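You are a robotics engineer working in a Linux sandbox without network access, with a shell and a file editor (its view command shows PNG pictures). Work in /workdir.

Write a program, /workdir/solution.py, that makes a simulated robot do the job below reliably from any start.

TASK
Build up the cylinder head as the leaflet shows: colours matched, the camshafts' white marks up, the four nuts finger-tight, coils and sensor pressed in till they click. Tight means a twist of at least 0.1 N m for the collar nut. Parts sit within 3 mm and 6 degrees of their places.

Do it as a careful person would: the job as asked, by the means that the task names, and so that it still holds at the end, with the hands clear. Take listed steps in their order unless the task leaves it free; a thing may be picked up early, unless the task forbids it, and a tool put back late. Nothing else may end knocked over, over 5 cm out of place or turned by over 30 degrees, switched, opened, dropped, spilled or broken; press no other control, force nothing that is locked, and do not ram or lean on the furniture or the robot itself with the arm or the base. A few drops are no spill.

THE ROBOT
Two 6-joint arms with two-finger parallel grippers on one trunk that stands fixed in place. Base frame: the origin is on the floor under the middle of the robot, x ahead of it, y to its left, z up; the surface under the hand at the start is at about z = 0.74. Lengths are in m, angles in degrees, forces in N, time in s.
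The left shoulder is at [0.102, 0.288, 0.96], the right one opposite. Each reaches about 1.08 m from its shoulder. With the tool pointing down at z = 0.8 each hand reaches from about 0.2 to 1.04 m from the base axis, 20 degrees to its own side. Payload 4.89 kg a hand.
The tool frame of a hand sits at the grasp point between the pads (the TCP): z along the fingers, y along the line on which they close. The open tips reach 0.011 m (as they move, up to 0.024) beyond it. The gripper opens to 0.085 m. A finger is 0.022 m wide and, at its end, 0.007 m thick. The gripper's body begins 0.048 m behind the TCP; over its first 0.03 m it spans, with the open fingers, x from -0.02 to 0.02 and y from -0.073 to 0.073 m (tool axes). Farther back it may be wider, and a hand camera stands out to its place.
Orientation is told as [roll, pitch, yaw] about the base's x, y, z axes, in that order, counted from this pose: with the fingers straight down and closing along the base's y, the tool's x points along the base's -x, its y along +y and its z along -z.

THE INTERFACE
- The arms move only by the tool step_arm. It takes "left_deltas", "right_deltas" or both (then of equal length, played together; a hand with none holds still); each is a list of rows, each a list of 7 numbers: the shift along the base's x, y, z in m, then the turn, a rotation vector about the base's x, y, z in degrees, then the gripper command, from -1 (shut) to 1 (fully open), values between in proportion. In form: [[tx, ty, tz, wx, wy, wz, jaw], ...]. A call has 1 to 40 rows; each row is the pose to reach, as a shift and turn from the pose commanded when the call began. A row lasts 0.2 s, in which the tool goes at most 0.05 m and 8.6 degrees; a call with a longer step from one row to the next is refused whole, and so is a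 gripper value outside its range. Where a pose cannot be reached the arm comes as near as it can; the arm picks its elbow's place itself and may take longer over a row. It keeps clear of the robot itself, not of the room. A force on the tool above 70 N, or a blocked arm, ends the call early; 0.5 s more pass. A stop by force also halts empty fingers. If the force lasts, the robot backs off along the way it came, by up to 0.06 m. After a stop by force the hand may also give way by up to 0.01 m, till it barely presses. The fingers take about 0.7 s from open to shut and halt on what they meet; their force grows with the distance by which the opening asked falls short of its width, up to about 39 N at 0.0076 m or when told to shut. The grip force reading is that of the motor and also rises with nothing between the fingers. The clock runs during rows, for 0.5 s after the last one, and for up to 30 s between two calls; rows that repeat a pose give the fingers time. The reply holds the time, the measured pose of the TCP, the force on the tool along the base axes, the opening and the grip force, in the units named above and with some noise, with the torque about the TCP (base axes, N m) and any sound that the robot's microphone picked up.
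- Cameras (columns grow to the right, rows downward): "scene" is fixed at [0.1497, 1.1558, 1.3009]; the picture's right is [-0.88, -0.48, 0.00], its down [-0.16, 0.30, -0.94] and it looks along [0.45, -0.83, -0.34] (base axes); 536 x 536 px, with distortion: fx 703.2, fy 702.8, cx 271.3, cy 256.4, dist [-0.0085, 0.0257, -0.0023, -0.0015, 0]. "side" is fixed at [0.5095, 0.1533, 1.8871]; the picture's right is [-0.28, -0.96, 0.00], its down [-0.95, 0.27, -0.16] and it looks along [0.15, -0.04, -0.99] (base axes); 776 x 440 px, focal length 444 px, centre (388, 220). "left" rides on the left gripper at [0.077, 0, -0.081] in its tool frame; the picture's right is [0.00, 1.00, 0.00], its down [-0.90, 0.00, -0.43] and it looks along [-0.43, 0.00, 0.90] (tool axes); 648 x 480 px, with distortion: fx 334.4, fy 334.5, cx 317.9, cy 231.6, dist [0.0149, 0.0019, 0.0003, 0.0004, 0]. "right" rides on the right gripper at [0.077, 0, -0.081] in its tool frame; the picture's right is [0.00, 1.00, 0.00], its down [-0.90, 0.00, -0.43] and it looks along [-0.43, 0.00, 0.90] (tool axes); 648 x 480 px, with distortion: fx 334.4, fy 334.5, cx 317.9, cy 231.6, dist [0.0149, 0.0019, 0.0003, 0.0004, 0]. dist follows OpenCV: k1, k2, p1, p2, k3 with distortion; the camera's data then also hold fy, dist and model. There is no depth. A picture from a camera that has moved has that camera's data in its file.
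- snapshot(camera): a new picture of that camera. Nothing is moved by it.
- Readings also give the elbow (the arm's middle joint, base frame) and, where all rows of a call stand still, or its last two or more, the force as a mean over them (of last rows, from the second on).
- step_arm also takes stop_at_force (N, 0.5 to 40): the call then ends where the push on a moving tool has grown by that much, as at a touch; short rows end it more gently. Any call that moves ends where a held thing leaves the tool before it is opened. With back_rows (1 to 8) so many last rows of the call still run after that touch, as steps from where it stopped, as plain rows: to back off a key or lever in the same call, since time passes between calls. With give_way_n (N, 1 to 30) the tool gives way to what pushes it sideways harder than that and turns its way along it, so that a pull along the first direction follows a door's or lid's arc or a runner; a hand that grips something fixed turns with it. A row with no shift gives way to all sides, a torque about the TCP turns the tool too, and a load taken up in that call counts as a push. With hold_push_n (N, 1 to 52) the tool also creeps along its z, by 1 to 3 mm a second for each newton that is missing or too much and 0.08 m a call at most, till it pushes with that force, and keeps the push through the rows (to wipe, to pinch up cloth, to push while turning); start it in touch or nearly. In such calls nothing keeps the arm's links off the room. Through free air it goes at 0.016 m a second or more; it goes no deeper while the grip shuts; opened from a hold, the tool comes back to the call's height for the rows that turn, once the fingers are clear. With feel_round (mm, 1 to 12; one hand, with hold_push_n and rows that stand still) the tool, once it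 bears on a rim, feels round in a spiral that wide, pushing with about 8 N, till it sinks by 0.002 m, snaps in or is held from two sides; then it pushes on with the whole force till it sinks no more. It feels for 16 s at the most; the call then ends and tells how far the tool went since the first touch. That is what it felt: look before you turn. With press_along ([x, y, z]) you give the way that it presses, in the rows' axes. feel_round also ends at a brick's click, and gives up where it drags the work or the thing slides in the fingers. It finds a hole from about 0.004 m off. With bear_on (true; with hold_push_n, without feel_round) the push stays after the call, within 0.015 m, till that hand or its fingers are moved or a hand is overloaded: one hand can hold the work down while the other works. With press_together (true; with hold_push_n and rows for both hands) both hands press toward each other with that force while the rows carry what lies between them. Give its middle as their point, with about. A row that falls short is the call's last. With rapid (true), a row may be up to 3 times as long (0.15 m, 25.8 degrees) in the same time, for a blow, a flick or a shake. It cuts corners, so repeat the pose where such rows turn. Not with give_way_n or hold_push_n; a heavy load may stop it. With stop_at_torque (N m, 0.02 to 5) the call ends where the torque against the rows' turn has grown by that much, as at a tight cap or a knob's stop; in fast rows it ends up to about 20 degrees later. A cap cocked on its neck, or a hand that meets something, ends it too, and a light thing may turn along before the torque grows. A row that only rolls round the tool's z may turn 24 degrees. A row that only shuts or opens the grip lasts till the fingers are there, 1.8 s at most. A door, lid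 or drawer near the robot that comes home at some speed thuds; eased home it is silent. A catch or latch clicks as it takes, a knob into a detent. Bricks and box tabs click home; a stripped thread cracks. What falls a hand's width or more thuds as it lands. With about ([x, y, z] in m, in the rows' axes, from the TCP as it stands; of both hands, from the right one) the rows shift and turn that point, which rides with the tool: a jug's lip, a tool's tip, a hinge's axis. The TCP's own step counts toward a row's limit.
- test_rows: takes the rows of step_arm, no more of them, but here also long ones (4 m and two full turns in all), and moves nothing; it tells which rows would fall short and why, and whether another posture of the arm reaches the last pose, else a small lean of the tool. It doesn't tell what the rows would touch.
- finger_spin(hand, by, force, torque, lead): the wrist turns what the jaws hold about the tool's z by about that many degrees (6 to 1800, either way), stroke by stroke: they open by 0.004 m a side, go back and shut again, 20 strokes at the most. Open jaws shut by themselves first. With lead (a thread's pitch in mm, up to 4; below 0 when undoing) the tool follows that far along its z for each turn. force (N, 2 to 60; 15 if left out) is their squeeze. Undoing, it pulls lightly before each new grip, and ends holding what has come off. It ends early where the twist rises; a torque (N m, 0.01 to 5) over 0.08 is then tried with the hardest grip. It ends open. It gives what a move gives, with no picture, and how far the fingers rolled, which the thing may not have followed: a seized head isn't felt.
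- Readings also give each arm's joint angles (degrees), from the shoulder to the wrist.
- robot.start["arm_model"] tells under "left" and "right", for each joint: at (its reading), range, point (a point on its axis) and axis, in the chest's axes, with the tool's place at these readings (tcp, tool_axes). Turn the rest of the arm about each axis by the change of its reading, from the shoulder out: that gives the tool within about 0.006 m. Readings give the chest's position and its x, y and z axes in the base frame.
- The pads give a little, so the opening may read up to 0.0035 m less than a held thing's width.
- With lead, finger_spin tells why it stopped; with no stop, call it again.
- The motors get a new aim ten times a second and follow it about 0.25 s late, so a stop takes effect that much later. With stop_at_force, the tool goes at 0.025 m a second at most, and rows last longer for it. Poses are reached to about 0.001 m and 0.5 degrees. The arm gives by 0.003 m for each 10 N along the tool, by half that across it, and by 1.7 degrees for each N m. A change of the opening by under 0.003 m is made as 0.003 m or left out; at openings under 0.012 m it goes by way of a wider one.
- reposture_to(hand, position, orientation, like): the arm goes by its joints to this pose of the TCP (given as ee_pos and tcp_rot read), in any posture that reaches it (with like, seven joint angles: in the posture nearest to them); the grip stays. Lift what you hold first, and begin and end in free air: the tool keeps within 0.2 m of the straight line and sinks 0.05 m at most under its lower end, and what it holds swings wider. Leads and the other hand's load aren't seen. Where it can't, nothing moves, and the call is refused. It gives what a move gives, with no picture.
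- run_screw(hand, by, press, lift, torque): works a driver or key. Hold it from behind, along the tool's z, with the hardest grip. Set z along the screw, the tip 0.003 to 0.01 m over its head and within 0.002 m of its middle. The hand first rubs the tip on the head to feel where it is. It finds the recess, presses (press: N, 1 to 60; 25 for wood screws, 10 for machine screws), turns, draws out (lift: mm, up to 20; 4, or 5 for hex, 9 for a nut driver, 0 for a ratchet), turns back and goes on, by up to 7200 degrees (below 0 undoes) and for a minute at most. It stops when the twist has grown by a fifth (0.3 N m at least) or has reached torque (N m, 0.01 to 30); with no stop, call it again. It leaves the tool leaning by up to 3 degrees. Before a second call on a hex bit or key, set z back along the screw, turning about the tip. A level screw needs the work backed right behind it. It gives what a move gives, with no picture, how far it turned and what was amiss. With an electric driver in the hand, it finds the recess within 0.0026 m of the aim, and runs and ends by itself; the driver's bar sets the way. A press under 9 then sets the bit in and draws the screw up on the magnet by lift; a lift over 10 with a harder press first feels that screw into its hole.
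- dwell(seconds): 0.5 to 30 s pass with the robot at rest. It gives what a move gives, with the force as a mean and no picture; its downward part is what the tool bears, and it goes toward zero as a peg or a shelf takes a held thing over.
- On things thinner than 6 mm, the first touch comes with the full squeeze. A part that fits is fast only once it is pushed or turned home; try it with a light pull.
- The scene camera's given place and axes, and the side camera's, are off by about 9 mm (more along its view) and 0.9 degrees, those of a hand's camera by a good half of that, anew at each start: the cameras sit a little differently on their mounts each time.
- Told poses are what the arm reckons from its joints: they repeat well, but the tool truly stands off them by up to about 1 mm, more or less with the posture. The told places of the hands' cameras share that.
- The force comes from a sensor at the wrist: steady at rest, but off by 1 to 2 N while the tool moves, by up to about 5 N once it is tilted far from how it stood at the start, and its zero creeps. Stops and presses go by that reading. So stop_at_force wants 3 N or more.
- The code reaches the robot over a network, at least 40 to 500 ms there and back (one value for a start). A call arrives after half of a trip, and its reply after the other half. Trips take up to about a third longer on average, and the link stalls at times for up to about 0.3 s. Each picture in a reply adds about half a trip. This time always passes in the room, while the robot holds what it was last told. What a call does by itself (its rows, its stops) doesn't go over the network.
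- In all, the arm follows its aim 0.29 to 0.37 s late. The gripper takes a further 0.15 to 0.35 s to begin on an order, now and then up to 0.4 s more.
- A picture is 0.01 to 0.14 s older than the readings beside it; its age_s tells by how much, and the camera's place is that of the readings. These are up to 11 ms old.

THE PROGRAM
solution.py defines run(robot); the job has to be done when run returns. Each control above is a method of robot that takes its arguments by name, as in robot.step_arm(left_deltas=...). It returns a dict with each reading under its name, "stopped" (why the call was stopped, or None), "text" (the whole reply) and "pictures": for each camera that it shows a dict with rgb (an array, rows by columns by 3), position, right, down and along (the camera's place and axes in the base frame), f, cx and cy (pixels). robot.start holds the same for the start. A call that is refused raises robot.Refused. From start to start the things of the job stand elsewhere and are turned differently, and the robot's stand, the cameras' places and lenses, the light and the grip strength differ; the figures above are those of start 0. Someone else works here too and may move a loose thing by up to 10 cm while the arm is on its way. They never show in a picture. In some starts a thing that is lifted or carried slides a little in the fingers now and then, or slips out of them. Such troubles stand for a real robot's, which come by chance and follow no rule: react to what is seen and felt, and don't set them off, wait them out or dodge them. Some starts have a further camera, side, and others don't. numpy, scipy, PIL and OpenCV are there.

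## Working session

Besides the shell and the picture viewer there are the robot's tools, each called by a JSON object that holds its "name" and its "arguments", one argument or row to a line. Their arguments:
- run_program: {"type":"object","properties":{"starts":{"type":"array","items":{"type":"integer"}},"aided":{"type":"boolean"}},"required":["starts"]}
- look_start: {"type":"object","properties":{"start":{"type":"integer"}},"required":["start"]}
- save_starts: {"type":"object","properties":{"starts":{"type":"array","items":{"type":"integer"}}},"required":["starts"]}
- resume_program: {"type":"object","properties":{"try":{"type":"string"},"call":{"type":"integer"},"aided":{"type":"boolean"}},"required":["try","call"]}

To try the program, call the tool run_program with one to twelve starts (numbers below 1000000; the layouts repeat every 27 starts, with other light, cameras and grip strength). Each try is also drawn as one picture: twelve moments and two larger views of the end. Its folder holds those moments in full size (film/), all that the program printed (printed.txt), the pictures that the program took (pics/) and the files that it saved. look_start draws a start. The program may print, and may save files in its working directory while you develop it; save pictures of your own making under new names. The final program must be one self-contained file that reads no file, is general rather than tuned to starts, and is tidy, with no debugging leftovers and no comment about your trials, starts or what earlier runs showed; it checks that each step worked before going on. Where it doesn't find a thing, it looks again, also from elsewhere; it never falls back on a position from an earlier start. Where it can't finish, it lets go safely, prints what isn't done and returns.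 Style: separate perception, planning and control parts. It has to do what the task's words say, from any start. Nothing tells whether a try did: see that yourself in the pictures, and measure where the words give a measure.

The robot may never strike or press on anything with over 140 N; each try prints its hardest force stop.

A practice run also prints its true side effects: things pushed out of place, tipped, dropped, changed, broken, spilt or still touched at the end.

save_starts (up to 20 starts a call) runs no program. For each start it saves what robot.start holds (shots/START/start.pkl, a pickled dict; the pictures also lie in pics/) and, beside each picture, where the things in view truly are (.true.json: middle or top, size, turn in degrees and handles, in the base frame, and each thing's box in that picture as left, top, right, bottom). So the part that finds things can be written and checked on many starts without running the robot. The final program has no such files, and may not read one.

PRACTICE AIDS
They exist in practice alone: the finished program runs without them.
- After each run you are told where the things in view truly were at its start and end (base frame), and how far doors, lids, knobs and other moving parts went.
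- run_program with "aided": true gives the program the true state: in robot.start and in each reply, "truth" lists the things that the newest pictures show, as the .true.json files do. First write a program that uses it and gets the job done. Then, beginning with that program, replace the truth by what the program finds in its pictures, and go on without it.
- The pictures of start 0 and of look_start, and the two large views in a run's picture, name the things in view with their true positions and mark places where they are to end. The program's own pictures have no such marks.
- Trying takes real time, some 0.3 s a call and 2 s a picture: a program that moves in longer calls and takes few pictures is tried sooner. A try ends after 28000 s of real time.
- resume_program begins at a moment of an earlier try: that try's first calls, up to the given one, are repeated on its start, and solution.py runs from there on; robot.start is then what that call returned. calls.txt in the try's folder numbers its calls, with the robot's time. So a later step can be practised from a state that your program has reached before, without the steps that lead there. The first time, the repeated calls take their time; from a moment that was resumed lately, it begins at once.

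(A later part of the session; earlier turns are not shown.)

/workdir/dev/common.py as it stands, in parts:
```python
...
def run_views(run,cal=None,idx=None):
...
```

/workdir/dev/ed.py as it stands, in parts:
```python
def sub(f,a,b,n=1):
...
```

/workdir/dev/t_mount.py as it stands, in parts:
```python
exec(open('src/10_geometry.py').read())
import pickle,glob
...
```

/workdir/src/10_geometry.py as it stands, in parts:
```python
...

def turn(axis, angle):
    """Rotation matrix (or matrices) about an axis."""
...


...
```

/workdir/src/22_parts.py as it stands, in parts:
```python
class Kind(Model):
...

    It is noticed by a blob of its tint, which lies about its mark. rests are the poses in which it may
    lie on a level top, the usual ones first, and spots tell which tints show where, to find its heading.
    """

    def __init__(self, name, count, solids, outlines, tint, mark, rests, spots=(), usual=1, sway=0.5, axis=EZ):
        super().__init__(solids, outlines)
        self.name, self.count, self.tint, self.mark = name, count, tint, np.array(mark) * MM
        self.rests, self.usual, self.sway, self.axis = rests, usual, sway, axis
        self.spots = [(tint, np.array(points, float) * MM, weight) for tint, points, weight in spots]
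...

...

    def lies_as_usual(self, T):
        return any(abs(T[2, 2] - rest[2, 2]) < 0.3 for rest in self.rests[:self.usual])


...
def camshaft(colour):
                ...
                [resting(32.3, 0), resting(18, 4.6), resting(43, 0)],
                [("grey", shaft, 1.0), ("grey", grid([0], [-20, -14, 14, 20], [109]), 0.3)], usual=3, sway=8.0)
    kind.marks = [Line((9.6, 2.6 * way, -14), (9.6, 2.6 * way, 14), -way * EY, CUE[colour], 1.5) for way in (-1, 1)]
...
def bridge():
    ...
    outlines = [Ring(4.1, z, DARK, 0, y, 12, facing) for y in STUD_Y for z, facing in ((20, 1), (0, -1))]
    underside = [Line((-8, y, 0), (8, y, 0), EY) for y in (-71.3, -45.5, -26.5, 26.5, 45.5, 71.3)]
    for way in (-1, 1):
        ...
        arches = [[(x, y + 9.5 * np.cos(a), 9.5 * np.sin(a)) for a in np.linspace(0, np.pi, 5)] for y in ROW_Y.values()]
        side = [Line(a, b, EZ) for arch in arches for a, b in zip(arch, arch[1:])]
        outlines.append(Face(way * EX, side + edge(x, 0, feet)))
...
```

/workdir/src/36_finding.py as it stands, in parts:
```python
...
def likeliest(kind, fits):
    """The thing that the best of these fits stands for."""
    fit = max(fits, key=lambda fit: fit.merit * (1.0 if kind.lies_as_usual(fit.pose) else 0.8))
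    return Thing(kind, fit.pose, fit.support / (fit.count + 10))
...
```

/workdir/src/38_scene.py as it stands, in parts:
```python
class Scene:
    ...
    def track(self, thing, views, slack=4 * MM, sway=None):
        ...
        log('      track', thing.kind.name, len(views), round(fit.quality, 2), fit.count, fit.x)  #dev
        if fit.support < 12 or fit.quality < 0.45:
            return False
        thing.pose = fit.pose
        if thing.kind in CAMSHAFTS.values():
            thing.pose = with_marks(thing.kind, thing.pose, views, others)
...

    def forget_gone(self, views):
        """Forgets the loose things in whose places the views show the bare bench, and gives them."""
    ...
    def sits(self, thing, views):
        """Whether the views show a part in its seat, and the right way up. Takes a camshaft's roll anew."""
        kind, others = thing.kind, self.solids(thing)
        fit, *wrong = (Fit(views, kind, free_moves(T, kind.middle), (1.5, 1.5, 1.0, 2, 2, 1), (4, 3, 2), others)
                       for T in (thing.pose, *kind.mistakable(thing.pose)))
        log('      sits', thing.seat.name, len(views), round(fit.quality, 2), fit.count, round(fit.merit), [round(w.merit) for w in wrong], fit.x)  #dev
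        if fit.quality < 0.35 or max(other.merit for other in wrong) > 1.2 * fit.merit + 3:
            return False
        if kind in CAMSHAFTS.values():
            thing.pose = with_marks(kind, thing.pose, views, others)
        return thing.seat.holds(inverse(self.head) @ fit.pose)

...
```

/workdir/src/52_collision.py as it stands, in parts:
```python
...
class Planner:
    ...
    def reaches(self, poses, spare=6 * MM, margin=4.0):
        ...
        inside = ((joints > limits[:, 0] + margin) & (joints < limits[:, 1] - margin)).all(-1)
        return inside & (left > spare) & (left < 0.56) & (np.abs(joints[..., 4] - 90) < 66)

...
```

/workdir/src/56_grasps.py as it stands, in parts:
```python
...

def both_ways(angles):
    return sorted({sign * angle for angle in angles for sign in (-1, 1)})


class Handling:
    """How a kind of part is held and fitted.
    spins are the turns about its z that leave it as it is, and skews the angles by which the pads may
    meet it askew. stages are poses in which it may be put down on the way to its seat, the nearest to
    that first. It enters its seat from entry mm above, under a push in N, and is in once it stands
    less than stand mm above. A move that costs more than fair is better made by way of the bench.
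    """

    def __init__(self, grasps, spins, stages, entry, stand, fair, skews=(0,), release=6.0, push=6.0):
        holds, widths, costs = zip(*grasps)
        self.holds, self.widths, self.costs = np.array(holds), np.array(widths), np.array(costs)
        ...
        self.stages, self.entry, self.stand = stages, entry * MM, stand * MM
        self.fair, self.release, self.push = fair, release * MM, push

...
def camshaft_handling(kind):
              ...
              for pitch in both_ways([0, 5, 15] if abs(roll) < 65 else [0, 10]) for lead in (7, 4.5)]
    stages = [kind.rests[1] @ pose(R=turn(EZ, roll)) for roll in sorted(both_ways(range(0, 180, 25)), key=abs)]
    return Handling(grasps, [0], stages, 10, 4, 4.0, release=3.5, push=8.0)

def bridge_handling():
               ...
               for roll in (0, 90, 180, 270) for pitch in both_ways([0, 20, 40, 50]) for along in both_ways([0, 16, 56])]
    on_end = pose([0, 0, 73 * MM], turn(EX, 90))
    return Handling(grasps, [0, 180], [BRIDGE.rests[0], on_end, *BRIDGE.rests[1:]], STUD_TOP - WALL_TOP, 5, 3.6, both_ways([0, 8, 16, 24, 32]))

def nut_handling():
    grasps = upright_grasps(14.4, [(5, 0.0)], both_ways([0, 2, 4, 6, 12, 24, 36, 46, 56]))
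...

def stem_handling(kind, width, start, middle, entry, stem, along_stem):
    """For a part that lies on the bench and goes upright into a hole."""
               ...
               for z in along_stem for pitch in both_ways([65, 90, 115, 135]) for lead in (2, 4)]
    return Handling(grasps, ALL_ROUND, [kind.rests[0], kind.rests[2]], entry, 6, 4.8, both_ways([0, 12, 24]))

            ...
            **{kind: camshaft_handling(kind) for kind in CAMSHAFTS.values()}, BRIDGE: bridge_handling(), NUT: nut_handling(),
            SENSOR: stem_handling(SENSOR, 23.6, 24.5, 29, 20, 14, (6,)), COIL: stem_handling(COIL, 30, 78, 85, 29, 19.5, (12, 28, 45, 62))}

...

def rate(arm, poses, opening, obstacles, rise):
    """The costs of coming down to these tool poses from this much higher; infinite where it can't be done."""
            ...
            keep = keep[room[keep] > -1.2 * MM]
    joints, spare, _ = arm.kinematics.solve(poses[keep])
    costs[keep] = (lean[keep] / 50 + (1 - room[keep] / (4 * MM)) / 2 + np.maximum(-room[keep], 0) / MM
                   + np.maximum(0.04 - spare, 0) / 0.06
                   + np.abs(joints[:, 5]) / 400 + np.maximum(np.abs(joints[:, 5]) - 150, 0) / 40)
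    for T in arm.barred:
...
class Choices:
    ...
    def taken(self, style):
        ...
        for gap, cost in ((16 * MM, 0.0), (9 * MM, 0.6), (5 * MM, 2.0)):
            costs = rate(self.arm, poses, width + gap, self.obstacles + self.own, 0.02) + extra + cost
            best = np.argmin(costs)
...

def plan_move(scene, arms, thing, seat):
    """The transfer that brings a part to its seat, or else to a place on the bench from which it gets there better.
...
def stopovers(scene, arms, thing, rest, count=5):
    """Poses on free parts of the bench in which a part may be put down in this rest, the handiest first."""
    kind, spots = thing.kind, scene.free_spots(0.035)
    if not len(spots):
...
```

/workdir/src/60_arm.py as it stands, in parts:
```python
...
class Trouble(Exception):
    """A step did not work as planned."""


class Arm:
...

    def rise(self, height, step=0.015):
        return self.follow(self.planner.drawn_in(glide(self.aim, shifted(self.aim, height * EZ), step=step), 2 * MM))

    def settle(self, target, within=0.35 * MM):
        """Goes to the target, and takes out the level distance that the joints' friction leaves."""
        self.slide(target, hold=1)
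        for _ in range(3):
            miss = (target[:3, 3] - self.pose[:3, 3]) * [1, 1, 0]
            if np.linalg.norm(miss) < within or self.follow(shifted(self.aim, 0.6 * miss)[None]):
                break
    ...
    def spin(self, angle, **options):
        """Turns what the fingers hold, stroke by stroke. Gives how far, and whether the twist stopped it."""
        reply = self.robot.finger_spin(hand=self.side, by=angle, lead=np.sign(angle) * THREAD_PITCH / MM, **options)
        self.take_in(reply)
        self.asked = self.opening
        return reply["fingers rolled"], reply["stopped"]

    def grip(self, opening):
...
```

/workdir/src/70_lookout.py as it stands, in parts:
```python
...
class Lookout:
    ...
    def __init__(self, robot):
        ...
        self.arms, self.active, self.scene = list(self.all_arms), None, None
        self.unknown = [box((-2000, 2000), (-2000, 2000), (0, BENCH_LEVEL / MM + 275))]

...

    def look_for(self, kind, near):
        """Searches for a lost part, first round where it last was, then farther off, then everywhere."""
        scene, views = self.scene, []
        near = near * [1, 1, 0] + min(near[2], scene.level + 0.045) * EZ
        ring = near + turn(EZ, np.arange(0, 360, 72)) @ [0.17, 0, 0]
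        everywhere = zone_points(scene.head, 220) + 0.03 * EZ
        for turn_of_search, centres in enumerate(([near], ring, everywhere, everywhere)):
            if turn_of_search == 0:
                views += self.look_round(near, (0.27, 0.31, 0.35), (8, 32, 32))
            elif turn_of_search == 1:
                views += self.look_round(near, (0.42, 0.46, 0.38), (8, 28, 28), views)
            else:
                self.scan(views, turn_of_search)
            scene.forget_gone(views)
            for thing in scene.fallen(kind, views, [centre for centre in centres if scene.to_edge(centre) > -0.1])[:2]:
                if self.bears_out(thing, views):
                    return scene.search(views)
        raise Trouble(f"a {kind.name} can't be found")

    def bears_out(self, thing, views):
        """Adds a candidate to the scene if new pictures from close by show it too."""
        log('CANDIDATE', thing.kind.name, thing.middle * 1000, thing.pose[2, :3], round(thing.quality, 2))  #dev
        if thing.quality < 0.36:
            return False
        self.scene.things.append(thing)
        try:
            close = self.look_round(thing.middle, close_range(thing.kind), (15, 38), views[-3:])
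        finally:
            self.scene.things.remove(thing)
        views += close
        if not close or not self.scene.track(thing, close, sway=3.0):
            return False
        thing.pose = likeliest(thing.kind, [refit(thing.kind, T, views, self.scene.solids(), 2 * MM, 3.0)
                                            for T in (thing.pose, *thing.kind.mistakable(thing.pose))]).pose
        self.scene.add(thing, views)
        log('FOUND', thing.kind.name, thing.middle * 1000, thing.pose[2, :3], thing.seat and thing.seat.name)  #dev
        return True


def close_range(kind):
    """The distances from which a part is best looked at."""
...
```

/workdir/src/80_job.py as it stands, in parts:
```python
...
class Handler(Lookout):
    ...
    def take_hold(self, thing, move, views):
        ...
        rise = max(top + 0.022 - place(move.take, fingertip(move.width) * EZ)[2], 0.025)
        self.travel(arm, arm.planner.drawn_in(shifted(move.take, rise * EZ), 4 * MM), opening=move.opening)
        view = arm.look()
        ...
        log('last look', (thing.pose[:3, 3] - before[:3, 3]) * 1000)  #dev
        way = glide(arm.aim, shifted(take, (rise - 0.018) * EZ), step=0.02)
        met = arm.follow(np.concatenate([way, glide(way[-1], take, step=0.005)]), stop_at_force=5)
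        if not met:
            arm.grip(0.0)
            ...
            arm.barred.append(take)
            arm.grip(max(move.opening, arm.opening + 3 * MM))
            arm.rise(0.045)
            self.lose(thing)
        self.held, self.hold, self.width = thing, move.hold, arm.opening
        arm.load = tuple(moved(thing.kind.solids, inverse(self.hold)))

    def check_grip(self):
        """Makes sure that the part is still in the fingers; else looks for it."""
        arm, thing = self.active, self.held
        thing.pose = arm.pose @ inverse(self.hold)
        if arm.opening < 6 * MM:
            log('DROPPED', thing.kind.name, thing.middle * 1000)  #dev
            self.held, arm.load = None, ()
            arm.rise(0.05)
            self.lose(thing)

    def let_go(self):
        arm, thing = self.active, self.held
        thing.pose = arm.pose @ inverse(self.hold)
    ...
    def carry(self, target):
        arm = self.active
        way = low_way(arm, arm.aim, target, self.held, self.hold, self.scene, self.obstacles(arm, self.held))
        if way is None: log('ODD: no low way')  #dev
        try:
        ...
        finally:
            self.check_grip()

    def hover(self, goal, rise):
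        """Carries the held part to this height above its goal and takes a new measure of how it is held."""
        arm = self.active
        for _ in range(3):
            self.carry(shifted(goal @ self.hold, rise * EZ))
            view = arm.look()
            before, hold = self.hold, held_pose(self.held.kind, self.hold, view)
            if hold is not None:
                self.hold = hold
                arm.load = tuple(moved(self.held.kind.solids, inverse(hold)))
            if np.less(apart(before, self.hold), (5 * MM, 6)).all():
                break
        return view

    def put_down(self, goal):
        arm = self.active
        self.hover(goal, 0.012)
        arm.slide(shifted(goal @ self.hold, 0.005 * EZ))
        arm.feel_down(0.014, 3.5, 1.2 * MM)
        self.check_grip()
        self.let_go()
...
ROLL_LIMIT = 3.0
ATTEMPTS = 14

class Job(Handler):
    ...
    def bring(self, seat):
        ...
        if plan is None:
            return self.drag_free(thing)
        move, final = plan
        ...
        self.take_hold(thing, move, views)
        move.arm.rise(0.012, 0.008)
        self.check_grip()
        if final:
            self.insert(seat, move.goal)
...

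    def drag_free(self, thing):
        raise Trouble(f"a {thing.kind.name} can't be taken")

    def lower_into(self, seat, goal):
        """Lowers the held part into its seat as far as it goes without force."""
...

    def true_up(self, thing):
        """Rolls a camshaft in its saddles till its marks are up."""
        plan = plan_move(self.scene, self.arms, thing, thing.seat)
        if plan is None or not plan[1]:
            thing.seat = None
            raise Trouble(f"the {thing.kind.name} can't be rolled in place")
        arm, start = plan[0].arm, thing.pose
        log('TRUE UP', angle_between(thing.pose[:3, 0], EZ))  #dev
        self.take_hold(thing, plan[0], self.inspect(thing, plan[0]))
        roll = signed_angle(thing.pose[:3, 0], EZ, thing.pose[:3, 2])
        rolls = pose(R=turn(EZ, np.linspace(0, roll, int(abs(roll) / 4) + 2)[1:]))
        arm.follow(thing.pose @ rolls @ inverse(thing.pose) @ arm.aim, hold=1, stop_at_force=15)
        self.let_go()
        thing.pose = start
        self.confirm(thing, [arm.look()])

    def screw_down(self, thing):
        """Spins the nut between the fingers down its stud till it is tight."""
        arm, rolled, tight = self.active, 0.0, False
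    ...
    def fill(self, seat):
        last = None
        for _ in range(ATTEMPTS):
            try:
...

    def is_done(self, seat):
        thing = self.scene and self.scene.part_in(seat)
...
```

```bash
cd /workdir && cp -r src /tmp/src_bak_016 && cat > /tmp/e.py <<'E'
exec(open('dev/ed.py').read())
# ---- bridge outlines, likeliest, cam threshold
sub('22_parts.py','underside = [Line((-8, y, 0), (8, y, 0), EY) for y in (-71.3, -45.5, -26.5, 26.5, 45.5, 71.3)]',
    'underside = [Line((-8, y, 0), (8, y, 0), EY, step=1.0 if abs(y) < 70 else 3.0) for y in both_ways([26.5, 45.5, 71.3])]')
sub('22_parts.py','side = [Line(a, b, EZ) for','side = [Line(a, b, EZ, step=1.5) for')
sub('56_grasps.py','''def both_ways(angles):
    return sorted({sign * angle for angle in angles for sign in (-1, 1)})


''','')
sub('10_geometry.py','def turn(axis, angle):','''def both_ways(values):
    return sorted({sign * value for value in values for sign in (-1, 1)})


def turn(axis, angle):''')
sub('36_finding.py','else 0.8))','else 0.9))')
sub('22_parts.py','''    lie on a level top, the usual ones first, and spots tell which tints show where, to find its heading.
    """

    def __init__(self, name, count, solids, outlines, tint, mark, rests, spots=(), usual=1, sway=0.5, axis=EZ):''',
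'''    lie on a level top, the usual ones first, and spots tell which tints show where, to find its heading.
    A fit of its outlines is believed from the quality plausible on.
    """

    def __init__(self, name, count, solids, outlines, tint, mark, rests, spots=(), usual=1, sway=0.5, axis=EZ, plausible=0.45):''')
sub('22_parts.py','self.rests, self.usual, self.sway, self.axis = rests, usual, sway, axis','self.rests, self.usual, self.sway, self.axis, self.plausible = rests, usual, sway, axis, plausible')
sub('22_parts.py','usual=3, sway=8.0)','usual=3, sway=8.0, plausible=0.36)')
sub('38_scene.py','fit.quality < 0.45:','fit.quality < thing.kind.plausible:')
E
python3 /tmp/e.py && cat > dev/t_flip.py <<'E'
exec(open('dev/common.py').read())
import re
# bridges at FOUND: which way up is chosen, against the truth
for run in sorted(glob.glob('runs/'+sys.argv[1]+'*')):
    R=recs(run); L=open(run+'/log.txt').read().split('\n'); seen=set()
    for i,l in enumerate(L):
        m=re.search(r'\] FOUND bridge \[(.*?)\] \[(.*?)\]',l)
        if not m: continue
        p=np.array(m.group(1).split(),float)*MM; look=int(next(x for x in L[i::-1] if '. look' in x).split()[-1]); t=true_near(R[look],'bridge',p)
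        if not t or np.linalg.norm(np.array(t['centre'])-p)>0.01: continue
        th=[Thing(KINDS[k],T) for k,T,s in R[look]['things']]; me=min((x for x in th if x.kind is BRIDGE),key=lambda x:np.linalg.norm(x.middle-p))
        oth=moved(HEAD.solids,R[look]['head'])+solids_of(x for x in th if x is not me); V=run_views(run,idx=range(look-4,look+1))
        for vs in (V,V[-2:]):
            fits=[refit(BRIDGE,T,vs,oth,2*MM,3.0) for T in (me.pose,*BRIDGE.mistakable(me.pose))]; fits.sort(key=lambda f:-f.merit); b=likeliest(BRIDGE,fits)
            if vs is V: print(run[-2:],look,'true tilt',t['tilt'],'was',m.group(2).split()[-1],end=' ')
            print('| now',round(angle_between(b.pose[:3,2],EZ)),[(round(angle_between(f.pose[:3,2],EZ)),round(f.merit)) for f in fits],end=' ')
        print()
E
python3 dev/t_flip.py 015
```

```text
t1 29 true tilt 0 was 1. | now 1 [(1, 260), (180, 166), (92, 132), (90, 122)] | now 1 [(1, 112), (179, 81), (92, 61), (90, 53)] 
t1 41 true tilt 0 was 1. | now 1 [(1, 284), (179, 188), (90, 149), (92, 135)] | now 1 [(1, 117), (179, 83), (90, 61), (92, 59)] 
t1 53 true tilt 0 was 1. | now 1 [(1, 260), (180, 164), (90, 147), (92, 135)] | now 1 [(1, 118), (179, 82), (92, 62), (90, 58)] 
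t1 59 true tilt 0 was 1. | now 1 [(1, 282), (179, 159), (90, 138), (92, 136)] | now 1 [(1, 116), (179, 82), (92, 56), (90, 51)] 
t1 71 true tilt 0 was 1. | now 3 [(3, 252), (179, 154), (91, 147), (86, 140)] | now 1 [(1, 111), (91, 48), (88, 43), (179, 43)] 
t1 83 true tilt 0 was 1. | now 1 [(1, 282), (179, 174), (90, 141), (92, 140)] | now 1 [(1, 118), (179, 83), (92, 58), (90, 51)] 
t1 238 true tilt 0 was 1. | now 0 [(0, 286), (180, 185), (90, 168), (92, 126)] | now 1 [(1, 115), (179, 73), (91, 58), (91, 50)] 
t1 293 true tilt 0 was 1. | now 0 [(0, 290), (180, 206), (90, 174), (90, 141)] | now 1 [(1, 114), (179, 90), (90, 69), (91, 41)] 
t1 343 true tilt 0 was 1. | now 1 [(1, 250), (179, 174), (89, 154), (91, 145)] | now 0 [(0, 99), (180, 65), (90, 62), (90, 41)] 
t1 354 true tilt 0 was 1. | now 0 [(0, 286), (180, 215), (91, 164), (91, 139)] | now 1 [(1, 111), (179, 83), (90, 70), (91, 44)] 
t2 41 true tilt 0 was 1. | now 1 [(1, 260), (180, 185), (89, 171), (92, 145)] | now 1 [(1, 106), (89, 72), (179, 69), (91, 48)] 
t2 231 true tilt 90 was -0.02 | now 91 [(91, 314), (0, 138), (91, 128), (180, 70)] | now 91 [(91, 116), (90, 70), (0, 63), (180, 33)] 
t2 243 true tilt 90 was -0.04 | now 93 [(93, 290), (91, 166), (1, 155), (179, 74)] | now 92 [(92, 109), (1, 61), (90, 58), (179, 46)] 
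t3 1129 true tilt 0 was 1. | now 0 [(0, 258), (180, 171), (91, 135), (90, 133)] | now 1 [(1, 115), (180, 82), (90, 71), (90, 47)] 
t3 1146 true tilt 90 was -0.01 | now 91 [(91, 257), (91, 146), (1, 145), (179, 91)] | now 91 [(91, 87), (0, 54), (91, 52), (180, 33)] 
t3 1160 true tilt 90 was -0.02 | now 91 [(91, 280), (1, 148), (90, 131), (180, 121)] | now 93 [(93, 100), (90, 65), (2, 63), (180, 43)] 
t5 175 true tilt 150 was 0.87 | now 150 [(150, 299), (30, 165), (86, 148), (96, 115)] | now 150 [(150, 176), (85, 72), (30, 71), (95, 58)] 
t5 198 true tilt 90 was -0. | now 90 [(90, 323), (2, 159), (91, 118), (179, 79)] | now 91 [(91, 131), (1, 63), (91, 56), (179, 43)] 
t5 219 true tilt 176 was -1. | now 176 [(176, 329), (4, 116), (91, 116), (91, 98)] | now 176 [(176, 135), (4, 71), (91, 48), (93, 39)] 
t5 281 true tilt 176 was -1. | now 176 [(176, 345), (4, 135), (89, 129), (91, 109)] | now 176 [(176, 115), (89, 79), (4, 58), (90, 39)] 
t5 289 true tilt 176 was -1. | now 176 [(176, 342), (4, 137), (90, 119), (91, 103)] | now 176 [(176, 125), (90, 83), (5, 59), (90, 38)] 
t5 297 true tilt 176 was -1. | now 176 [(176, 333), (4, 137), (90, 114), (91, 113)] | now 176 [(176, 120), (89, 69), (4, 58), (91, 37)] 
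t5 305 true tilt 176 was -1. | now 176 [(176, 341), (4, 144), (91, 121), (89, 121)] | now 176 [(176, 126), (89, 78), (5, 56), (91, 41)] 
t5 313 true tilt 176 was -1. | now 176 [(176, 309), (5, 118), (91, 100), (89, 72)] | now 175 [(175, 128), (5, 64), (91, 53), (91, 42)] 
t5 321 true tilt 176 was -1. | now 176 [(176, 328), (4, 138), (90, 125), (91, 107)] | now 176 [(176, 127), (90, 76), (5, 56), (90, 36)] 
t5 329 true tilt 176 was -1. | now 176 [(176, 323), (4, 113), (91, 106), (89, 101)] | now 176 [(176, 118), (89, 80), (4, 60), (90, 41)] 
t5 337 true tilt 176 was -1. | now 176 [(176, 339), (4, 134), (89, 118), (91, 106)] | now 176 [(176, 120), (89, 64), (4, 53), (90, 38)] 
t5 345 true tilt 176 was -1. | now 176 [(176, 365), (4, 143), (90, 120), (91, 114)] | now 176 [(176, 131), (90, 72), (5, 55), (90, 35)] 
t5 353 true tilt 176 was -1. | now 176 [(176, 337), (4, 128), (90, 114), (91, 101)] | now 176 [(176, 107), (90, 72), (5, 53), (90, 21)] 
t5 361 true tilt 176 was -1. | now 176 [(176, 347), (4, 135), (89, 125), (91, 97)] | now 176 [(176, 109), (89, 73), (5, 50), (89, 30)] 
t5 369 true tilt 176 was -1. | now 176 [(176, 344), (4, 140), (90, 120), (91, 116)] | now 176 [(176, 125), (90, 74), (4, 61), (91, 40)] 
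t5 377 true tilt 176 was -1. | now 176 [(176, 346), (90, 123), (4, 123), (91, 110)] | now 176 [(176, 110), (90, 77), (5, 57), (89, 41)] 
t5 385 true tilt 176 was -1. | now 176 [(176, 338), (4, 141), (90, 110), (91, 105)] | now 176 [(176, 119), (89, 73), (3, 57), (91, 30)] 
t5 438 true tilt 176 was -1. | now 176 [(176, 303), (4, 96), (90, 86), (91, 70)] | now 176 [(176, 112), (90, 59), (5, 48), (90, 26)] 
t5 446 true tilt 176 was -1. | now 176 [(176, 347), (4, 140), (90, 119), (91, 116)] | now 176 [(176, 131), (89, 72), (4, 56), (91, 32)] 
t5 454 true tilt 176 was -1. | now 176 [(176, 363), (4, 141), (90, 123), (91, 109)] | now 176 [(176, 129), (89, 76), (5, 56), (90, 38)] 
t5 462 true tilt 176 was -1. | now 176 [(176, 341), (4, 137), (90, 127), (91, 103)] | now 176 [(176, 125), (89, 79), (5, 53), (90, 32)] 
t5 470 true tilt 176 was -1. | now 176 [(176, 343), (4, 128), (90, 118), (91, 103)] | now 176 [(176, 116), (89, 72), (4, 52), (90, 31)] 
t5 478 true tilt 176 was -1. | now 176 [(176, 347), (4, 143), (90, 125), (91, 118)] | now 176 [(176, 120), (89, 72), (4, 60), (91, 47)] 
t5 486 true tilt 176 was -1. | now 176 [(176, 349), (4, 133), (90, 123), (91, 105)] | now 176 [(176, 128), (90, 79), (5, 61), (90, 39)] 
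t5 494 true tilt 176 was -1. | now 176 [(176, 296), (4, 118), (91, 99), (89, 95)] | now 176 [(176, 115), (90, 54), (5, 43), (89, 25)] 
t5 502 true tilt 176 was -1. | now 176 [(176, 341), (4, 126), (90, 121), (91, 111)] | now 176 [(176, 124), (89, 75), (5, 58), (90, 39)] 
t5 510 true tilt 176 was -1. | now 176 [(176, 334), (4, 138), (90, 127), (91, 110)] | now 176 [(176, 125), (89, 86), (5, 61), (90, 35)] 
t5 518 true tilt 176 was -1. | now 176 [(176, 336), (4, 146), (90, 118), (91, 111)] | now 176 [(176, 121), (89, 76), (5, 54), (90, 31)] 
t5 526 true tilt 176 was -1. | now 176 [(176, 325), (4, 139), (90, 119), (91, 106)] | now 176 [(176, 102), (90, 70), (5, 53), (89, 30)] 
t5 534 true tilt 176 was -1. | now 176 [(176, 334), (4, 128), (90, 119), (91, 106)] | now 176 [(176, 126), (90, 76), (4, 57), (90, 36)] 
t5 542 true tilt 176 was -1. | now 176 [(176, 338), (4, 131), (90, 111), (91, 102)] | now 176 [(176, 130), (89, 73), (5, 56), (90, 41)] 
```

```bash
cd /workdir && cat > /tmp/e.py <<'E'
exec(open('dev/ed.py').read())
G='56_grasps.py'
# ---- stages
cut(G,'    stages = [kind.rests[1] @ pose(R=turn(EZ, roll))','    return Handling(grasps, [0], stages','''    stages = [rest @ pose(R=turn(EZ, roll)) for rest in kind.rests[:2] for roll in sorted(both_ways(range(0, 180, 25)), key=abs)]
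''')
cut(G,'    on_end = pose([0, 0, 73','def nut_handling','''    grasps += [grasp((0, along, 10), 0, 20, 7 + abs(along) / 25, -3.5, frame=turn(EY, roll) @ turn(EZ, 90))
               for roll in (90, 180, 270) for along in both_ways([0, 12])]
    stages = [resting(0), resting(6.4, 50), resting(10, 0), resting(20.5, -40), resting(20, -90)]
    return Handling(grasps, [0, 180], stages, STUD_TOP - WALL_TOP, 5, 3.6, both_ways([0, 8, 16, 24, 32]))


''')
sub(G,'''meet it askew. stages are poses in which it may be put down on the way to its seat, the nearest to
    that first. It enters its seat from entry mm above, under a push in N, and is in once it stands
    less than stand mm above. A move that costs more than fair is better made by way of the bench.
    """

    def __init__(self, grasps, spins, stages, entry, stand, fair, skews=(0,), release=6.0, push=6.0):''',
'''meet it askew. stages are poses in which it may be put down on the way to its seat, the nearest to
    that first; from some it tips over. It is looked at in the hand at pauses mm above its entry, enters
    its seat from entry mm above, under a push in N, and is in once it stands less than stand mm above.
    A move that costs more than fair is better made by way of a stage.
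    """

    def __init__(self, grasps, spins, stages, entry, stand, fair, skews=(0,), release=6.0, push=6.0, pauses=(8,)):''')
sub(G,'self.fair, self.release, self.push = fair, release * MM, push','self.fair, self.release, self.push, self.pauses = fair, release * MM, push, np.array(pauses) * MM')
sub(G,'def stem_handling(kind, width, start, middle, entry, stem, along_stem):','def stem_handling(kind, width, start, middle, entry, stem, along_stem, pauses):')
sub(G,'entry, 6, 4.8, both_ways([0, 12, 24]))','entry, 6, 4.8, both_ways([0, 12, 24]), pauses=pauses)')
sub(G,'''SENSOR: stem_handling(SENSOR, 23.6, 24.5, 29, 20, 14, (6,)), COIL: stem_handling(COIL, 30, 78, 85, 29, 19.5, (12, 28, 45, 62))}''',
'''SENSOR: stem_handling(SENSOR, 23.6, 24.5, 29, 20, 14, (6,), (8,)),
            COIL: stem_handling(COIL, 30, 78, 85, 29, 19.5, (12, 28, 45, 62), (52, 8))}
ROLLING_GRASPS = [grasp((0, 0, z), pitch, width, cost + (pitch / 14) ** 2, 5, frame=SIDEWAYS @ turn(EZ, flip))
                  for z, width, cost, pitches in ((0, 18.4, 0.0, [0, 10, 20]), (114, 52, 1.0, [0]))
                  for pitch in both_ways(pitches) for flip in (0, 180)]''')
# ---- rate
cut(G,'def rate(','    joints, spare, _ = arm.kin','''def drawn_back(poses, height, slanting=18 * MM):
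    """Tool poses this much higher. The first stretch lies in the plane of the pads, so that they slide off a part."""
    across, slanting = poses[..., :3, 1], min(height, slanting)
    return shifted(poses, slanting * unit(EZ - across[..., 2:] * across) + (height - slanting) * EZ)


def rate(arm, poses, opening, obstacles, rise, slanting=0.0):
    """The costs of coming down to these tool poses from this much higher; infinite where it can't be done."""
    planner, body = arm.planner, hand_body(round(opening, 3))
    costs = np.full(len(poses), np.inf)
    lean = angle_between(poses[:, :3, 2], -EZ)
    keep = np.flatnonzero((lean < 66) & planner.reaches(poses, 3 * MM) & planner.reaches(shifted(poses, rise * EZ), MM))
    room = np.full(len(poses), 4 * MM)
    for height in np.unique([0.0, 0.008, 0.018, 0.032, 0.05, max(rise, 0.05)]):
        if len(keep):
            path = planner.drawn_in(drawn_back(poses[keep], height, slanting), 2 * MM)
            room[keep] = np.minimum(room[keep], planner.clearance(path, body, obstacles, 4 * MM))
            keep = keep[room[keep] > -1.2 * MM]
''')
sub(G,'''                   + np.maximum(0.04 - spare, 0) / 0.06
''','''                   + np.maximum(0.04 - spare, 0) / 0.06 + np.maximum(6 * MM - spare, 0) / MM + np.maximum(spare - 0.54, 0) / 0.05
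''')
sub('52_collision.py','(left < 0.56)','(left < 0.62)')
sub(G,'costs = rate(self.arm, poses, width + gap, self.obstacles + self.own, 0.02) + extra + cost','costs = rate(self.arm, poses, width + gap, self.obstacles + self.own, 0.02, 18 * MM) + extra + cost')
# ---- roll, push, stopovers
sub(G,'def plan_move(','''def plan_roll(scene, arms, thing):
    """The arm, its opening and its tool poses in a stroke that rolls a seated camshaft towards marks up; or None."""
    roll = signed_angle(thing.pose[:3, 0], EZ, thing.pose[:3, 2])
    leans, best, least = np.arange(-45.0, 46.0, 3.0), None, np.inf
    for limit, arm, (hold, width, cost) in product((40, 20, 10), arms, ROLLING_GRASPS):
        stroke = np.linspace(0, np.clip(roll, -limit, limit), int(min(abs(roll), limit) / 4) + 2)
        poses = thing.pose @ pose(R=turn(EZ, roll + np.add.outer(leans, stroke).ravel())) @ hold
        cost += abs(roll / stroke[-1]) + 0.3 * arms.index(arm)
        if cost < least:
            costs = rate(arm, poses, width + 5 * MM, surroundings(scene, arms, arm, thing), 0.02, 18 * MM)
            costs = cost + costs.reshape(len(leans), -1).max(1)
            if costs.min() < least:
                best, least = (arm, width + 5 * MM, np.split(poses, len(leans))[np.argmin(costs)]), costs.min()
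    return best


def sliding_ways(scene, thing):
    """The level shifts by which a part can slide to where it has more room, with their costs."""
    skin, solids = place(thing.pose, thing.kind.skin), scene.solids(thing)
    lengths = np.arange(0.0, 0.25, 0.01)
    for way in turn(EZ, heading(thing.pose[:3, :3] @ thing.kind.axis) + np.arange(0, 360, 15)) @ EX:
        tracks = skin + lengths[:, None, None] * way
        room = np.min([solid.distance(tracks).min(1) for solid in solids], axis=0)
        inside = scene.to_edge(tracks).min(1)
        free = np.logical_and.accumulate((room > min(room[0], 0.0) - 3 * MM) & (inside > min(inside[0] - 2 * MM, 0.04)))
        costs = np.where(free & (lengths > 0.015), lengths / 0.05 + np.maximum(0.025 - room, 0.0) / 0.006, np.inf)
        if np.isfinite(costs.min()):
            yield costs.min(), lengths[np.argmin(costs)] * way


def plan_shove(scene, arms, thing):
    """The arm, its tool pose with the shut fingertips behind a part, and the shift that frees the part; or None."""
    skin, turns = place(thing.pose, thing.kind.skin) - thing.middle, orientations((0, 15, 30, 45), 30)
    best, least = None, np.inf
    for cost, shift in sorted(sliding_ways(scene, thing), key=lambda option: option[0]):
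        way, aside = unit(shift), np.cross(EZ, unit(shift))
        rear = skin[np.abs(skin @ aside) < 9 * MM]
        rear = rear[rear @ way < np.min(rear @ way) + 8 * MM]
        heights = np.linspace(rear[:, 2].min() + 3 * MM, rear[:, 2].max() - 4 * MM, 3)
        tips = thing.middle + (grid([np.min(rear @ way) / MM - 15], [-7, 0, 7], heights / MM) * MM) @ np.array([way, aside, EZ])
        poses = pose(tips[:, None] - fingertip(0.0) * turns[:, :, 2], turns).reshape(-1, 4, 4)
        extra = cost + np.repeat(np.abs((tips - thing.middle) @ aside) / 0.01 + (tips[:, 2] - tips[:, 2].min()) / 0.01, len(turns))
        for arm in arms if cost < least else ():
            obstacles = surroundings(scene, arms, arm, thing)
            costs = extra + rate(arm, poses, 0.0, obstacles + thing.solids, 0.02)
            for i in np.argsort(costs)[:40]:
                stroke = shifted(np.tile(poses[i], (12, 1, 1)), np.linspace(0, 1, 12)[:, None] * (shift + 8 * MM * way))
                if costs[i] < least and np.isfinite(rate(arm, stroke, 0.0, obstacles, 0.02)).all():
                    best, least = (arm, poses[i], shift + 8 * MM * way), costs[i]
    return best


def plan_move(''')
sub(G,'''    """Poses on free parts of the bench in which a part may be put down in this rest, the handiest first."""
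    kind, spots''','''    """Poses in which a part may be put down in this rest, the handiest first. A level camshaft goes into the cradle."""
    if thing.kind in CAMSHAFTS.values() and abs(rest[2, 2]) < 0.01:
        return cradle_places(scene, thing, rest)
    return bench_places(scene, arms, thing, rest, count)


def cradle_places(scene, thing, rest):
    for cradle, y, yaw in product(scene.loose(CRADLE), ROW_Y.values(), (0, 180)):
        T = cradle.pose @ pose(y * MM * EY, turn(EZ, yaw)) @ rest
        if min(solid.distance(place(T, thing.kind.skin)).min() for solid in scene.solids(thing, cradle)) > 5 * MM:
            yield T


def bench_places(scene, arms, thing, rest, count):
    kind, spots''')
# ---- arm
A='60_arm.py'
sub(A,'''    """A step did not work as planned."""
''','''    """A step did not work as planned. The greater its weight, the less is to be hoped from trying again."""

    def __init__(self, text, weight=1):
        super().__init__(text)
        self.weight = weight
''')
cut(A,'    def rise(','    def settle','''    def rise(self, height, step=0.015, **options):
        return self.follow(self.planner.drawn_in(glide(self.aim, shifted(self.aim, height * EZ), step=step), 2 * MM), **options)

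    def withdraw(self):
        """Takes the open fingers off a part and up."""
        self.follow(self.planner.drawn_in(np.array([drawn_back(self.aim, height * MM) for height in (6, 18, 35, 45)]), 2 * MM))

    def close_in(self, target, height):
        """Comes down to the target as withdraw leaves it, feeling its way. Tells whether something was met."""
        way = np.concatenate([glide(self.aim, drawn_back(target, height), step=0.02),
                              [drawn_back(target, left) for left in np.linspace(height, 0, 6)[1:]]])
        return bool(self.follow(self.planner.drawn_in(way, MM), stop_at_force=5))

''')
sub(A,'''        reply = self.robot.finger_spin(hand=self.side, by=angle, lead=np.sign(angle) * THREAD_PITCH / MM, **options)
''','''        try:
            reply = self.robot.finger_spin(hand=self.side, by=angle, lead=np.sign(angle) * THREAD_PITCH / MM, **options)
        except self.robot.Refused as refusal:
            return 0.0, str(refusal)
''')
# ---- scene
S='38_scene.py'
sub(S,'''        thing.pose = fit.pose
        if thing.kind in CAM''','''        thing.pose, thing.quality = fit.pose, fit.quality
        if thing.kind in CAM''')
sub(S,'    def forget_gone(','''    def bears(self, thing):
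        """Whether a thing rests on the bench or on something else, and neither floats nor lies sunk."""
        skin = place(thing.pose, thing.kind.skin)
        height = skin[:, 2].min() - self.level
        return height > -4 * MM and min(height, *(solid.distance(skin).min() for solid in self.solids(thing))) < 5 * MM

    def forget_gone(''')
sub(S,'''        kind, others = thing.kind, self.solids(thing)
        fit, *wrong''','''        kind, others = thing.kind, self.solids(thing)
        if kind in CAMSHAFTS.values():
            thing.pose = with_marks(kind, thing.pose, views, others)
            if any(other.kind is BRIDGE and other.seat for other in self.things):
                return True
        fit, *wrong''')
sub(S,'''        if kind in CAMSHAFTS.values():
            thing.pose = with_marks(kind, thing.pose, views, others)
        return thing.seat.holds''','''        return thing.seat.holds''')
sub('22_parts.py','''    def lies_as_usual(self, T):''','''    def stays(self, T):
        """Whether the part stays as it is when it is let go at this pose on a level top."""
        return any(abs(angle_between(T[:3, 2], EZ) - angle_between(rest[:3, 2], EZ)) < 10 for rest in self.rests)

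    def lies_as_usual(self, T):''')
# ---- lookout
L='70_lookout.py'
sub(L,'''        self.unknown = [box((-2000, 2000), (-2000, 2000), (0, BENCH''','''        self.finds = np.full((1, 3), np.inf)
        self.unknown = [box((-2000, 2000), (-2000, 2000), (0, BENCH''')
cut(L,'    def look_for(','def close_range','''    def look_for(self, kind, near):
        """Searches for a lost part, first round where it last was, then farther off, then everywhere.

        A doubtful find counts only after a wider search, and only at the very end if it has counted before.
        """
        scene, views, found = self.scene, [], []
        near = near * [1, 1, 0] + min(near[2], scene.level + 0.045) * EZ
        ring = near + turn(EZ, np.arange(0, 360, 72)) @ [0.17, 0, 0]
        everywhere = zone_points(scene.head, 220) + 0.03 * EZ
        for stage, centres in enumerate(([near], ring, everywhere, everywhere)):
            if stage == 0:
                views += self.look_round(near, (0.27, 0.31, 0.35), (8, 32, 32))
            elif stage == 1:
                views += self.look_round(near, (0.42, 0.46, 0.38), (8, 28, 28), views)
            else:
                self.scan(views, stage)
            scene.forget_gone(views)
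            for thing in scene.fallen(kind, views, [centre for centre in centres if scene.to_edge(centre) > -0.1])[:2]:
                if not any(map(is_sure, found)) and self.bears_out(thing, views):
                    found.append(thing)
            for thing in sorted(found, key=lambda thing: -thing.quality):
                if is_sure(thing) or stage == 3 or (stage > 0 and np.linalg.norm(self.finds - thing.middle, axis=1).min() > 0.012):
                    log('FOUND', thing.kind.name, thing.middle * 1000, thing.pose[2, :3], round(thing.quality, 2), 'stage', stage)  #dev
                    self.finds = np.vstack([self.finds, thing.middle])
                    scene.add(thing, views)
                    return scene.search(views)
        raise Trouble(f"a {kind.name} can't be found", 8)

    def bears_out(self, thing, views):
        """Whether new pictures from close by show a candidate too. Takes its pose anew from them."""
        log('CANDIDATE', thing.kind.name, thing.middle * 1000, thing.pose[2, :3], round(thing.quality, 2))  #dev
        if thing.quality < 0.36:
            return False
        self.scene.things.append(thing)
        try:
            close = self.look_round(thing.middle, close_range(thing.kind), (15, 38), views[-3:])
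        finally:
            self.scene.things.remove(thing)
        views += close
        if not close or not self.scene.track(thing, close, sway=3.0):
            return False
        best = likeliest(thing.kind, [refit(thing.kind, T, views, self.scene.solids(), 2 * MM, 3.0)
                                      for T in (thing.pose, *thing.kind.mistakable(thing.pose))])
        thing.pose, thing.quality = best.pose, (thing.quality + best.quality) / 2
        return self.scene.bears(thing)


def is_sure(thing):
    return thing.quality > 1.4 * thing.kind.plausible


''')
# ---- job
J='80_job.py'
sub(J,'arm.planner.drawn_in(shifted(move.take, rise * EZ), 4 * MM)','arm.planner.drawn_in(drawn_back(move.take, rise), 4 * MM)')
sub(J,'''        way = glide(arm.aim, shifted(take, (rise - 0.018) * EZ), step=0.02)
        met = arm.follow(np.concatenate([way, glide(way[-1], take, step=0.005)]), stop_at_force=5)
''','''        met = arm.close_in(take, 18 * MM)
''')
sub(J,'''            arm.grip(max(move.opening, arm.opening + 3 * MM))
            arm.rise(0.045)
            self.lose(thing)
        self.held, self.hold, self.width = thing, move.hold, arm.opening
        arm.load = tuple(moved(thing.kind.solids, inverse(self.hold)))
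''','''            arm.grip(max(move.opening, arm.opening + 3 * MM))
            arm.withdraw()
            self.lose(thing)
        self.held, self.hold, self.width = thing, move.hold, arm.opening
        arm.load = tuple(moved(thing.kind.solids, inverse(self.hold)))

    def lift_off(self):
        """Lifts the part just taken, but leaves it where it is if it sticks."""
        arm, thing = self.active, self.held
        start = arm.aim
        stuck = arm.rise(0.012, 0.004, stop_at_force=30)
        self.check_grip()
        if stuck:
            arm.slide(start, 0.004, stop_at_force=10)
            arm.barred.append(start)
            self.let_go()
            raise Trouble(f"a {thing.kind.name} sticks", 3)
''')
sub(J,'''        self.held, arm.load = None, ()
        arm.rise(0.045)

    def carry''','''        self.held, arm.load = None, ()
        arm.withdraw()

    def carry''')
sub(J,'self.carry(shifted(goal @ self.hold, rise * EZ))','self.carry(arm.planner.drawn_in(shifted(goal @ self.hold, rise * EZ), MM))')
sub(J,'''        arm = self.active
        self.hover(goal, 0.012)
''','''        arm, thing = self.active, self.held
        self.hover(goal, 0.02 if thing.kind in CAMSHAFTS.values() else 0.012)
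''')
sub(J,'''        self.check_grip()
        self.let_go()

    def free_hand''','''        self.check_grip()
        self.let_go()
        if not thing.kind.stays(goal):
            self.lose(thing)

    def shove(self, thing):
        """Pushes a part that can't be taken where it lies to where it has more room."""
        plan = plan_shove(self.scene, self.arms, thing)
        if plan is None:
            raise Trouble(f"a {thing.kind.name} can't be taken", 5)
        arm, start, shift = plan
        log('SHOVE', thing.kind.name, thing.middle * 1000, shift * 1000, arm.side, round(angle_between(start[:3, 2], -EZ)))  #dev
        self.travel(arm, arm.planner.drawn_in(shifted(start, 0.035 * EZ), 2 * MM), opening=0.0)
        arm.barred.append(start)
        if not arm.slide(start, 0.005, stop_at_force=5):
            arm.slide(shifted(start, shift), 0.005, stop_at_force=12)
            thing.pose = shifted(thing.pose, (arm.pose[:3, 3] - start[:3, 3]) * [1, 1, 0])
            arm.slide(shifted(arm.aim, -4 * MM * unit(shift)))
        arm.rise(0.05)
        self.lose(thing)

    def free_hand''')
sub(J,'return self.drag_free(thing)','return self.shove(thing)')
sub(J,'''        move.arm.rise(0.012, 0.008)
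        self.check_grip()
''','''        self.lift_off()
''')
cut(J,'    def drag_free','    def lower_into','')
sub(J,'''        for _ in range(3):
            view = self.hover(goal, handling.entry + 0.008)
''','''        for pause in handling.pauses[:-1]:
            self.hover(goal, handling.entry + pause)
        for _ in range(3):
            view = self.hover(goal, handling.entry + handling.pauses[-1])
''')
cut(J,'    def true_up','    def screw_down','''    def true_up(self, thing):
        """Rolls a camshaft in its saddles by one stroke towards marks up."""
        plan = plan_roll(self.scene, self.handiest_arms(), thing)
        if plan is None:
            raise Trouble(f"the {thing.kind.name} can't be rolled in place", 5)
        arm, opening, stroke = plan
        log('TRUE UP', angle_between(thing.pose[:3, 0], EZ), 'stroke', round(apart(stroke[0], stroke[-1])[1], 1), 'opening', opening, 'leans', angle_between(stroke[[0, -1], :3, 2], -EZ))  #dev
        self.travel(arm, arm.planner.drawn_in(drawn_back(stroke[0], 0.04), 2 * MM), opening=opening)
        arm.settle(drawn_back(stroke[0], 0.018))
        if arm.close_in(stroke[0], 15 * MM):
            arm.barred.append(stroke[0])
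        else:
            arm.grip(0.0)
            arm.follow(stroke[1:] @ inverse(stroke[0]) @ arm.aim, hold=1, stop_at_force=20)
            arm.grip(opening)
        arm.withdraw()

''')
cut(J,'        last = None\n','    def is_done','''        patience, last = PATIENCE, None
        while patience > 0 and not self.is_done(seat):
            try:
                self.free_hand()
                thing = self.scene.part_in(seat)
                if thing is None:
                    self.bring(seat)
                else:
                    self.finish(thing)
                patience -= 1
            except Trouble as trouble:
                log('TROUBLE', trouble)  #dev
                patience, last = patience - trouble.weight, trouble
        if not self.is_done(seat):
            raise Trouble(f"the {seat.name} could not be fitted: {last}")

''')
sub(J,'ATTEMPTS = 14','PATIENCE = 16')
E
python3 /tmp/e.py && rm -f /tmp/none_*.pkl && (timeout 570 python3 dev/t_plan.py 15 10 14 0 1 2 3 4 5 6 7 8 9 > /tmp/p1.txt 2>&1 & timeout 570 python3 dev/t_plan.py 11 12 13 16 17 18 19 20 21 22 23 24 25 26 > /tmp/p2.txt 2>&1; wait; cat /tmp/p1.txt /tmp/p2.txt)
```

```text
15 26 bc:l3.5(4>5) b2:r11.6(36>36)+l1.9(0>0) ss:r3.2(25>25)+l3.8(53>37)
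10 17 n4:r3.0(24>24)+r0.4(0>0) ss:r1.8(14>12)+r3.6(53>37) c2:r2.2(28>28)+r3.2(49>37)
14 23 bc:l1.9(10>16)+l3.4(5>5) n4:r6.7(46>46)+l0.3(0>0) ss:r1.3(1>0)+l3.8(53>37) c2:l5.0(3>3)+l3.1(56>30)
0 8 ss:l4.2(42>45)
1 23 bc:l3.7(12>5) rc:l1.9(7>24)+l2.3(16>16) ss:l1.2(0>0)+l3.3(60>30) c1:l1.8(2>3)+l3.0(56>30) c2:r2.4(21>15)+l3.0(56>30)
2 11 b4:l2.7(24>24)+l0.4(0>0) n4:r2.2(24>24)+l0.0(0>0) c1:r4.3(44>45) c2:r1.8(15>3)+r3.0(56>30)
3 19 bc:l0.6(0>1)+r2.8(17>17) ss:l4.3(44>45) c1:r2.0(14>15)+l3.4(49>37) c2:r1.8(15>3)+r3.1(56>30)
4 35 b4:l2.5(24>24)+r0.4(0>0) r4:r4.6(12>6)+l0.6(0>0) bc:l2.2(24>2)+l2.0(2>2)+l2.0(2>2)+l2.0(2>2)+l2.0(2>2)+
5 11 ss:r4.0(15>15)+l3.3(60>30)
6 9 ss:l4.4(45>45) c2:r4.0(51>37)
7 18 r4:l2.5(24>24)+l0.4(0>0) n4:r2.2(24>24)+l0.0(0>0) c1:r4.7(22>65) c2:l1.8(15>3)+r3.0(56>30)
8 9 ss:r1.9(1>0)+l3.3(60>30) c1:r4.4(44>45) c2:r4.6(51>37)
9 12 n4:r2.2(24>24)+l0.0(0>0) ss:l2.0(15>0)+l3.3(60>30) c1:r4.7(23>65)
11 17 ss:l3.7(60>30) c1:r1.3(3>3)+l3.0(56>30) c2:l1.6(2>3)+l3.0(56>30)
12 19 b4:l2.2(24>24)+r0.4(0>0) ss:l3.9(52>37) c1:r1.9(2>3)+l3.3(49>37) c2:r2.0(15>3)+r3.0(56>30)
13 8 c1:r1.5(3>3)+l3.0(56>30)
16 22 rc:l1.2(12>12)+l2.3(16>16) b2:r3.6(15>12)+l1.4(0>0) ss:r1.8(0>0)+l3.8(53>37) c2:l1.9(15>3)+l3.0(56>30)
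17 28 n4:l1.3(12>12)+l0.1(0>0) ss:r1.2(0>0)+r3.4(60>30) c1:r4.5(44>45) c2:l8.2(18>3)+l3.2(56>30)
18 17 bc:l0.6(1>0)+r3.6(24>24) n4:l6.6(46>46)+l0.6(0>0) ss:r3.8(55>37) c1:r4.4(43>45) c2:r2.1(16>15)+l3.4(56>30)
19 22 bc:l5.2(16>16) b2:l5.1(25>24)+r1.4(0>0) ss:r4.3(46>45) c1:r5.7(28>32)+l3.4(50>37) c2:r1.9(15>3)+r3.0(56>30)
20 33 b4:l2.7(24>24)+l1.3(12>12) bc:l1.2(11>11)+l8.4(15>16) b2:l5.2(12>12)+l2.4(12>12) ss:r1.8(12>12)+l3.3(60>30) c2:r2.9(20>15)+r3.0(56>30)
21 44 b4:r2.3(24>24)+r1.2(0>0) r3:l2.4(24>24)+l0.4(0>0) bc:l2.1(26>1)+l1.8(1>1)+l1.8(1>1)+l1.8(1>1)+l1.8(1>1)+ b2:r3.6(14>12) n4:r1.3(12>12)+r0.4(0>0) ss:r1.9(0>0)+l3.3(60>30) c1:r4.6(38>34)+l3.4(49>37) c2:r2.7(21>15)+r3.1(56>30)
22 11 n4:r2.3(24>24)+l0.0(0>0) ss:r4.2(44>45) c2:l1.6(3>3)+l3.0(56>30)
23 28 bc:l3.6(4>5) b2:r3.7(14>12)+l1.9(0>0) ss:l3.6(59>30) c1:r4.6(42>45) c2:r7.6(30>3)+l3.1(56>30)
24 16 ss:r1.5(1>0)+l3.2(60>30) c1:r2.2(15>3)+l3.3(49>37) c2:r1.8(15>3)+r3.0(56>30)
25 31 r4:l4.0(26>24)+l0.4(0>0) bc:l2.0(16>17)+l4.9(16>16) rc:l2.5(18>24)+l2.4(16>16) ss:l18.1(36>0)+l3.3(60>30) c1:r3.5(21>15)+r3.1(56>30) c2:r6.1(15>15)+r3.0(56>30)
26 22 b2:l4.8(14>12)+l1.5(0>0) c1:l4.2(42>45) c2:r2.5(21>15)+l3.3(49>37)
```

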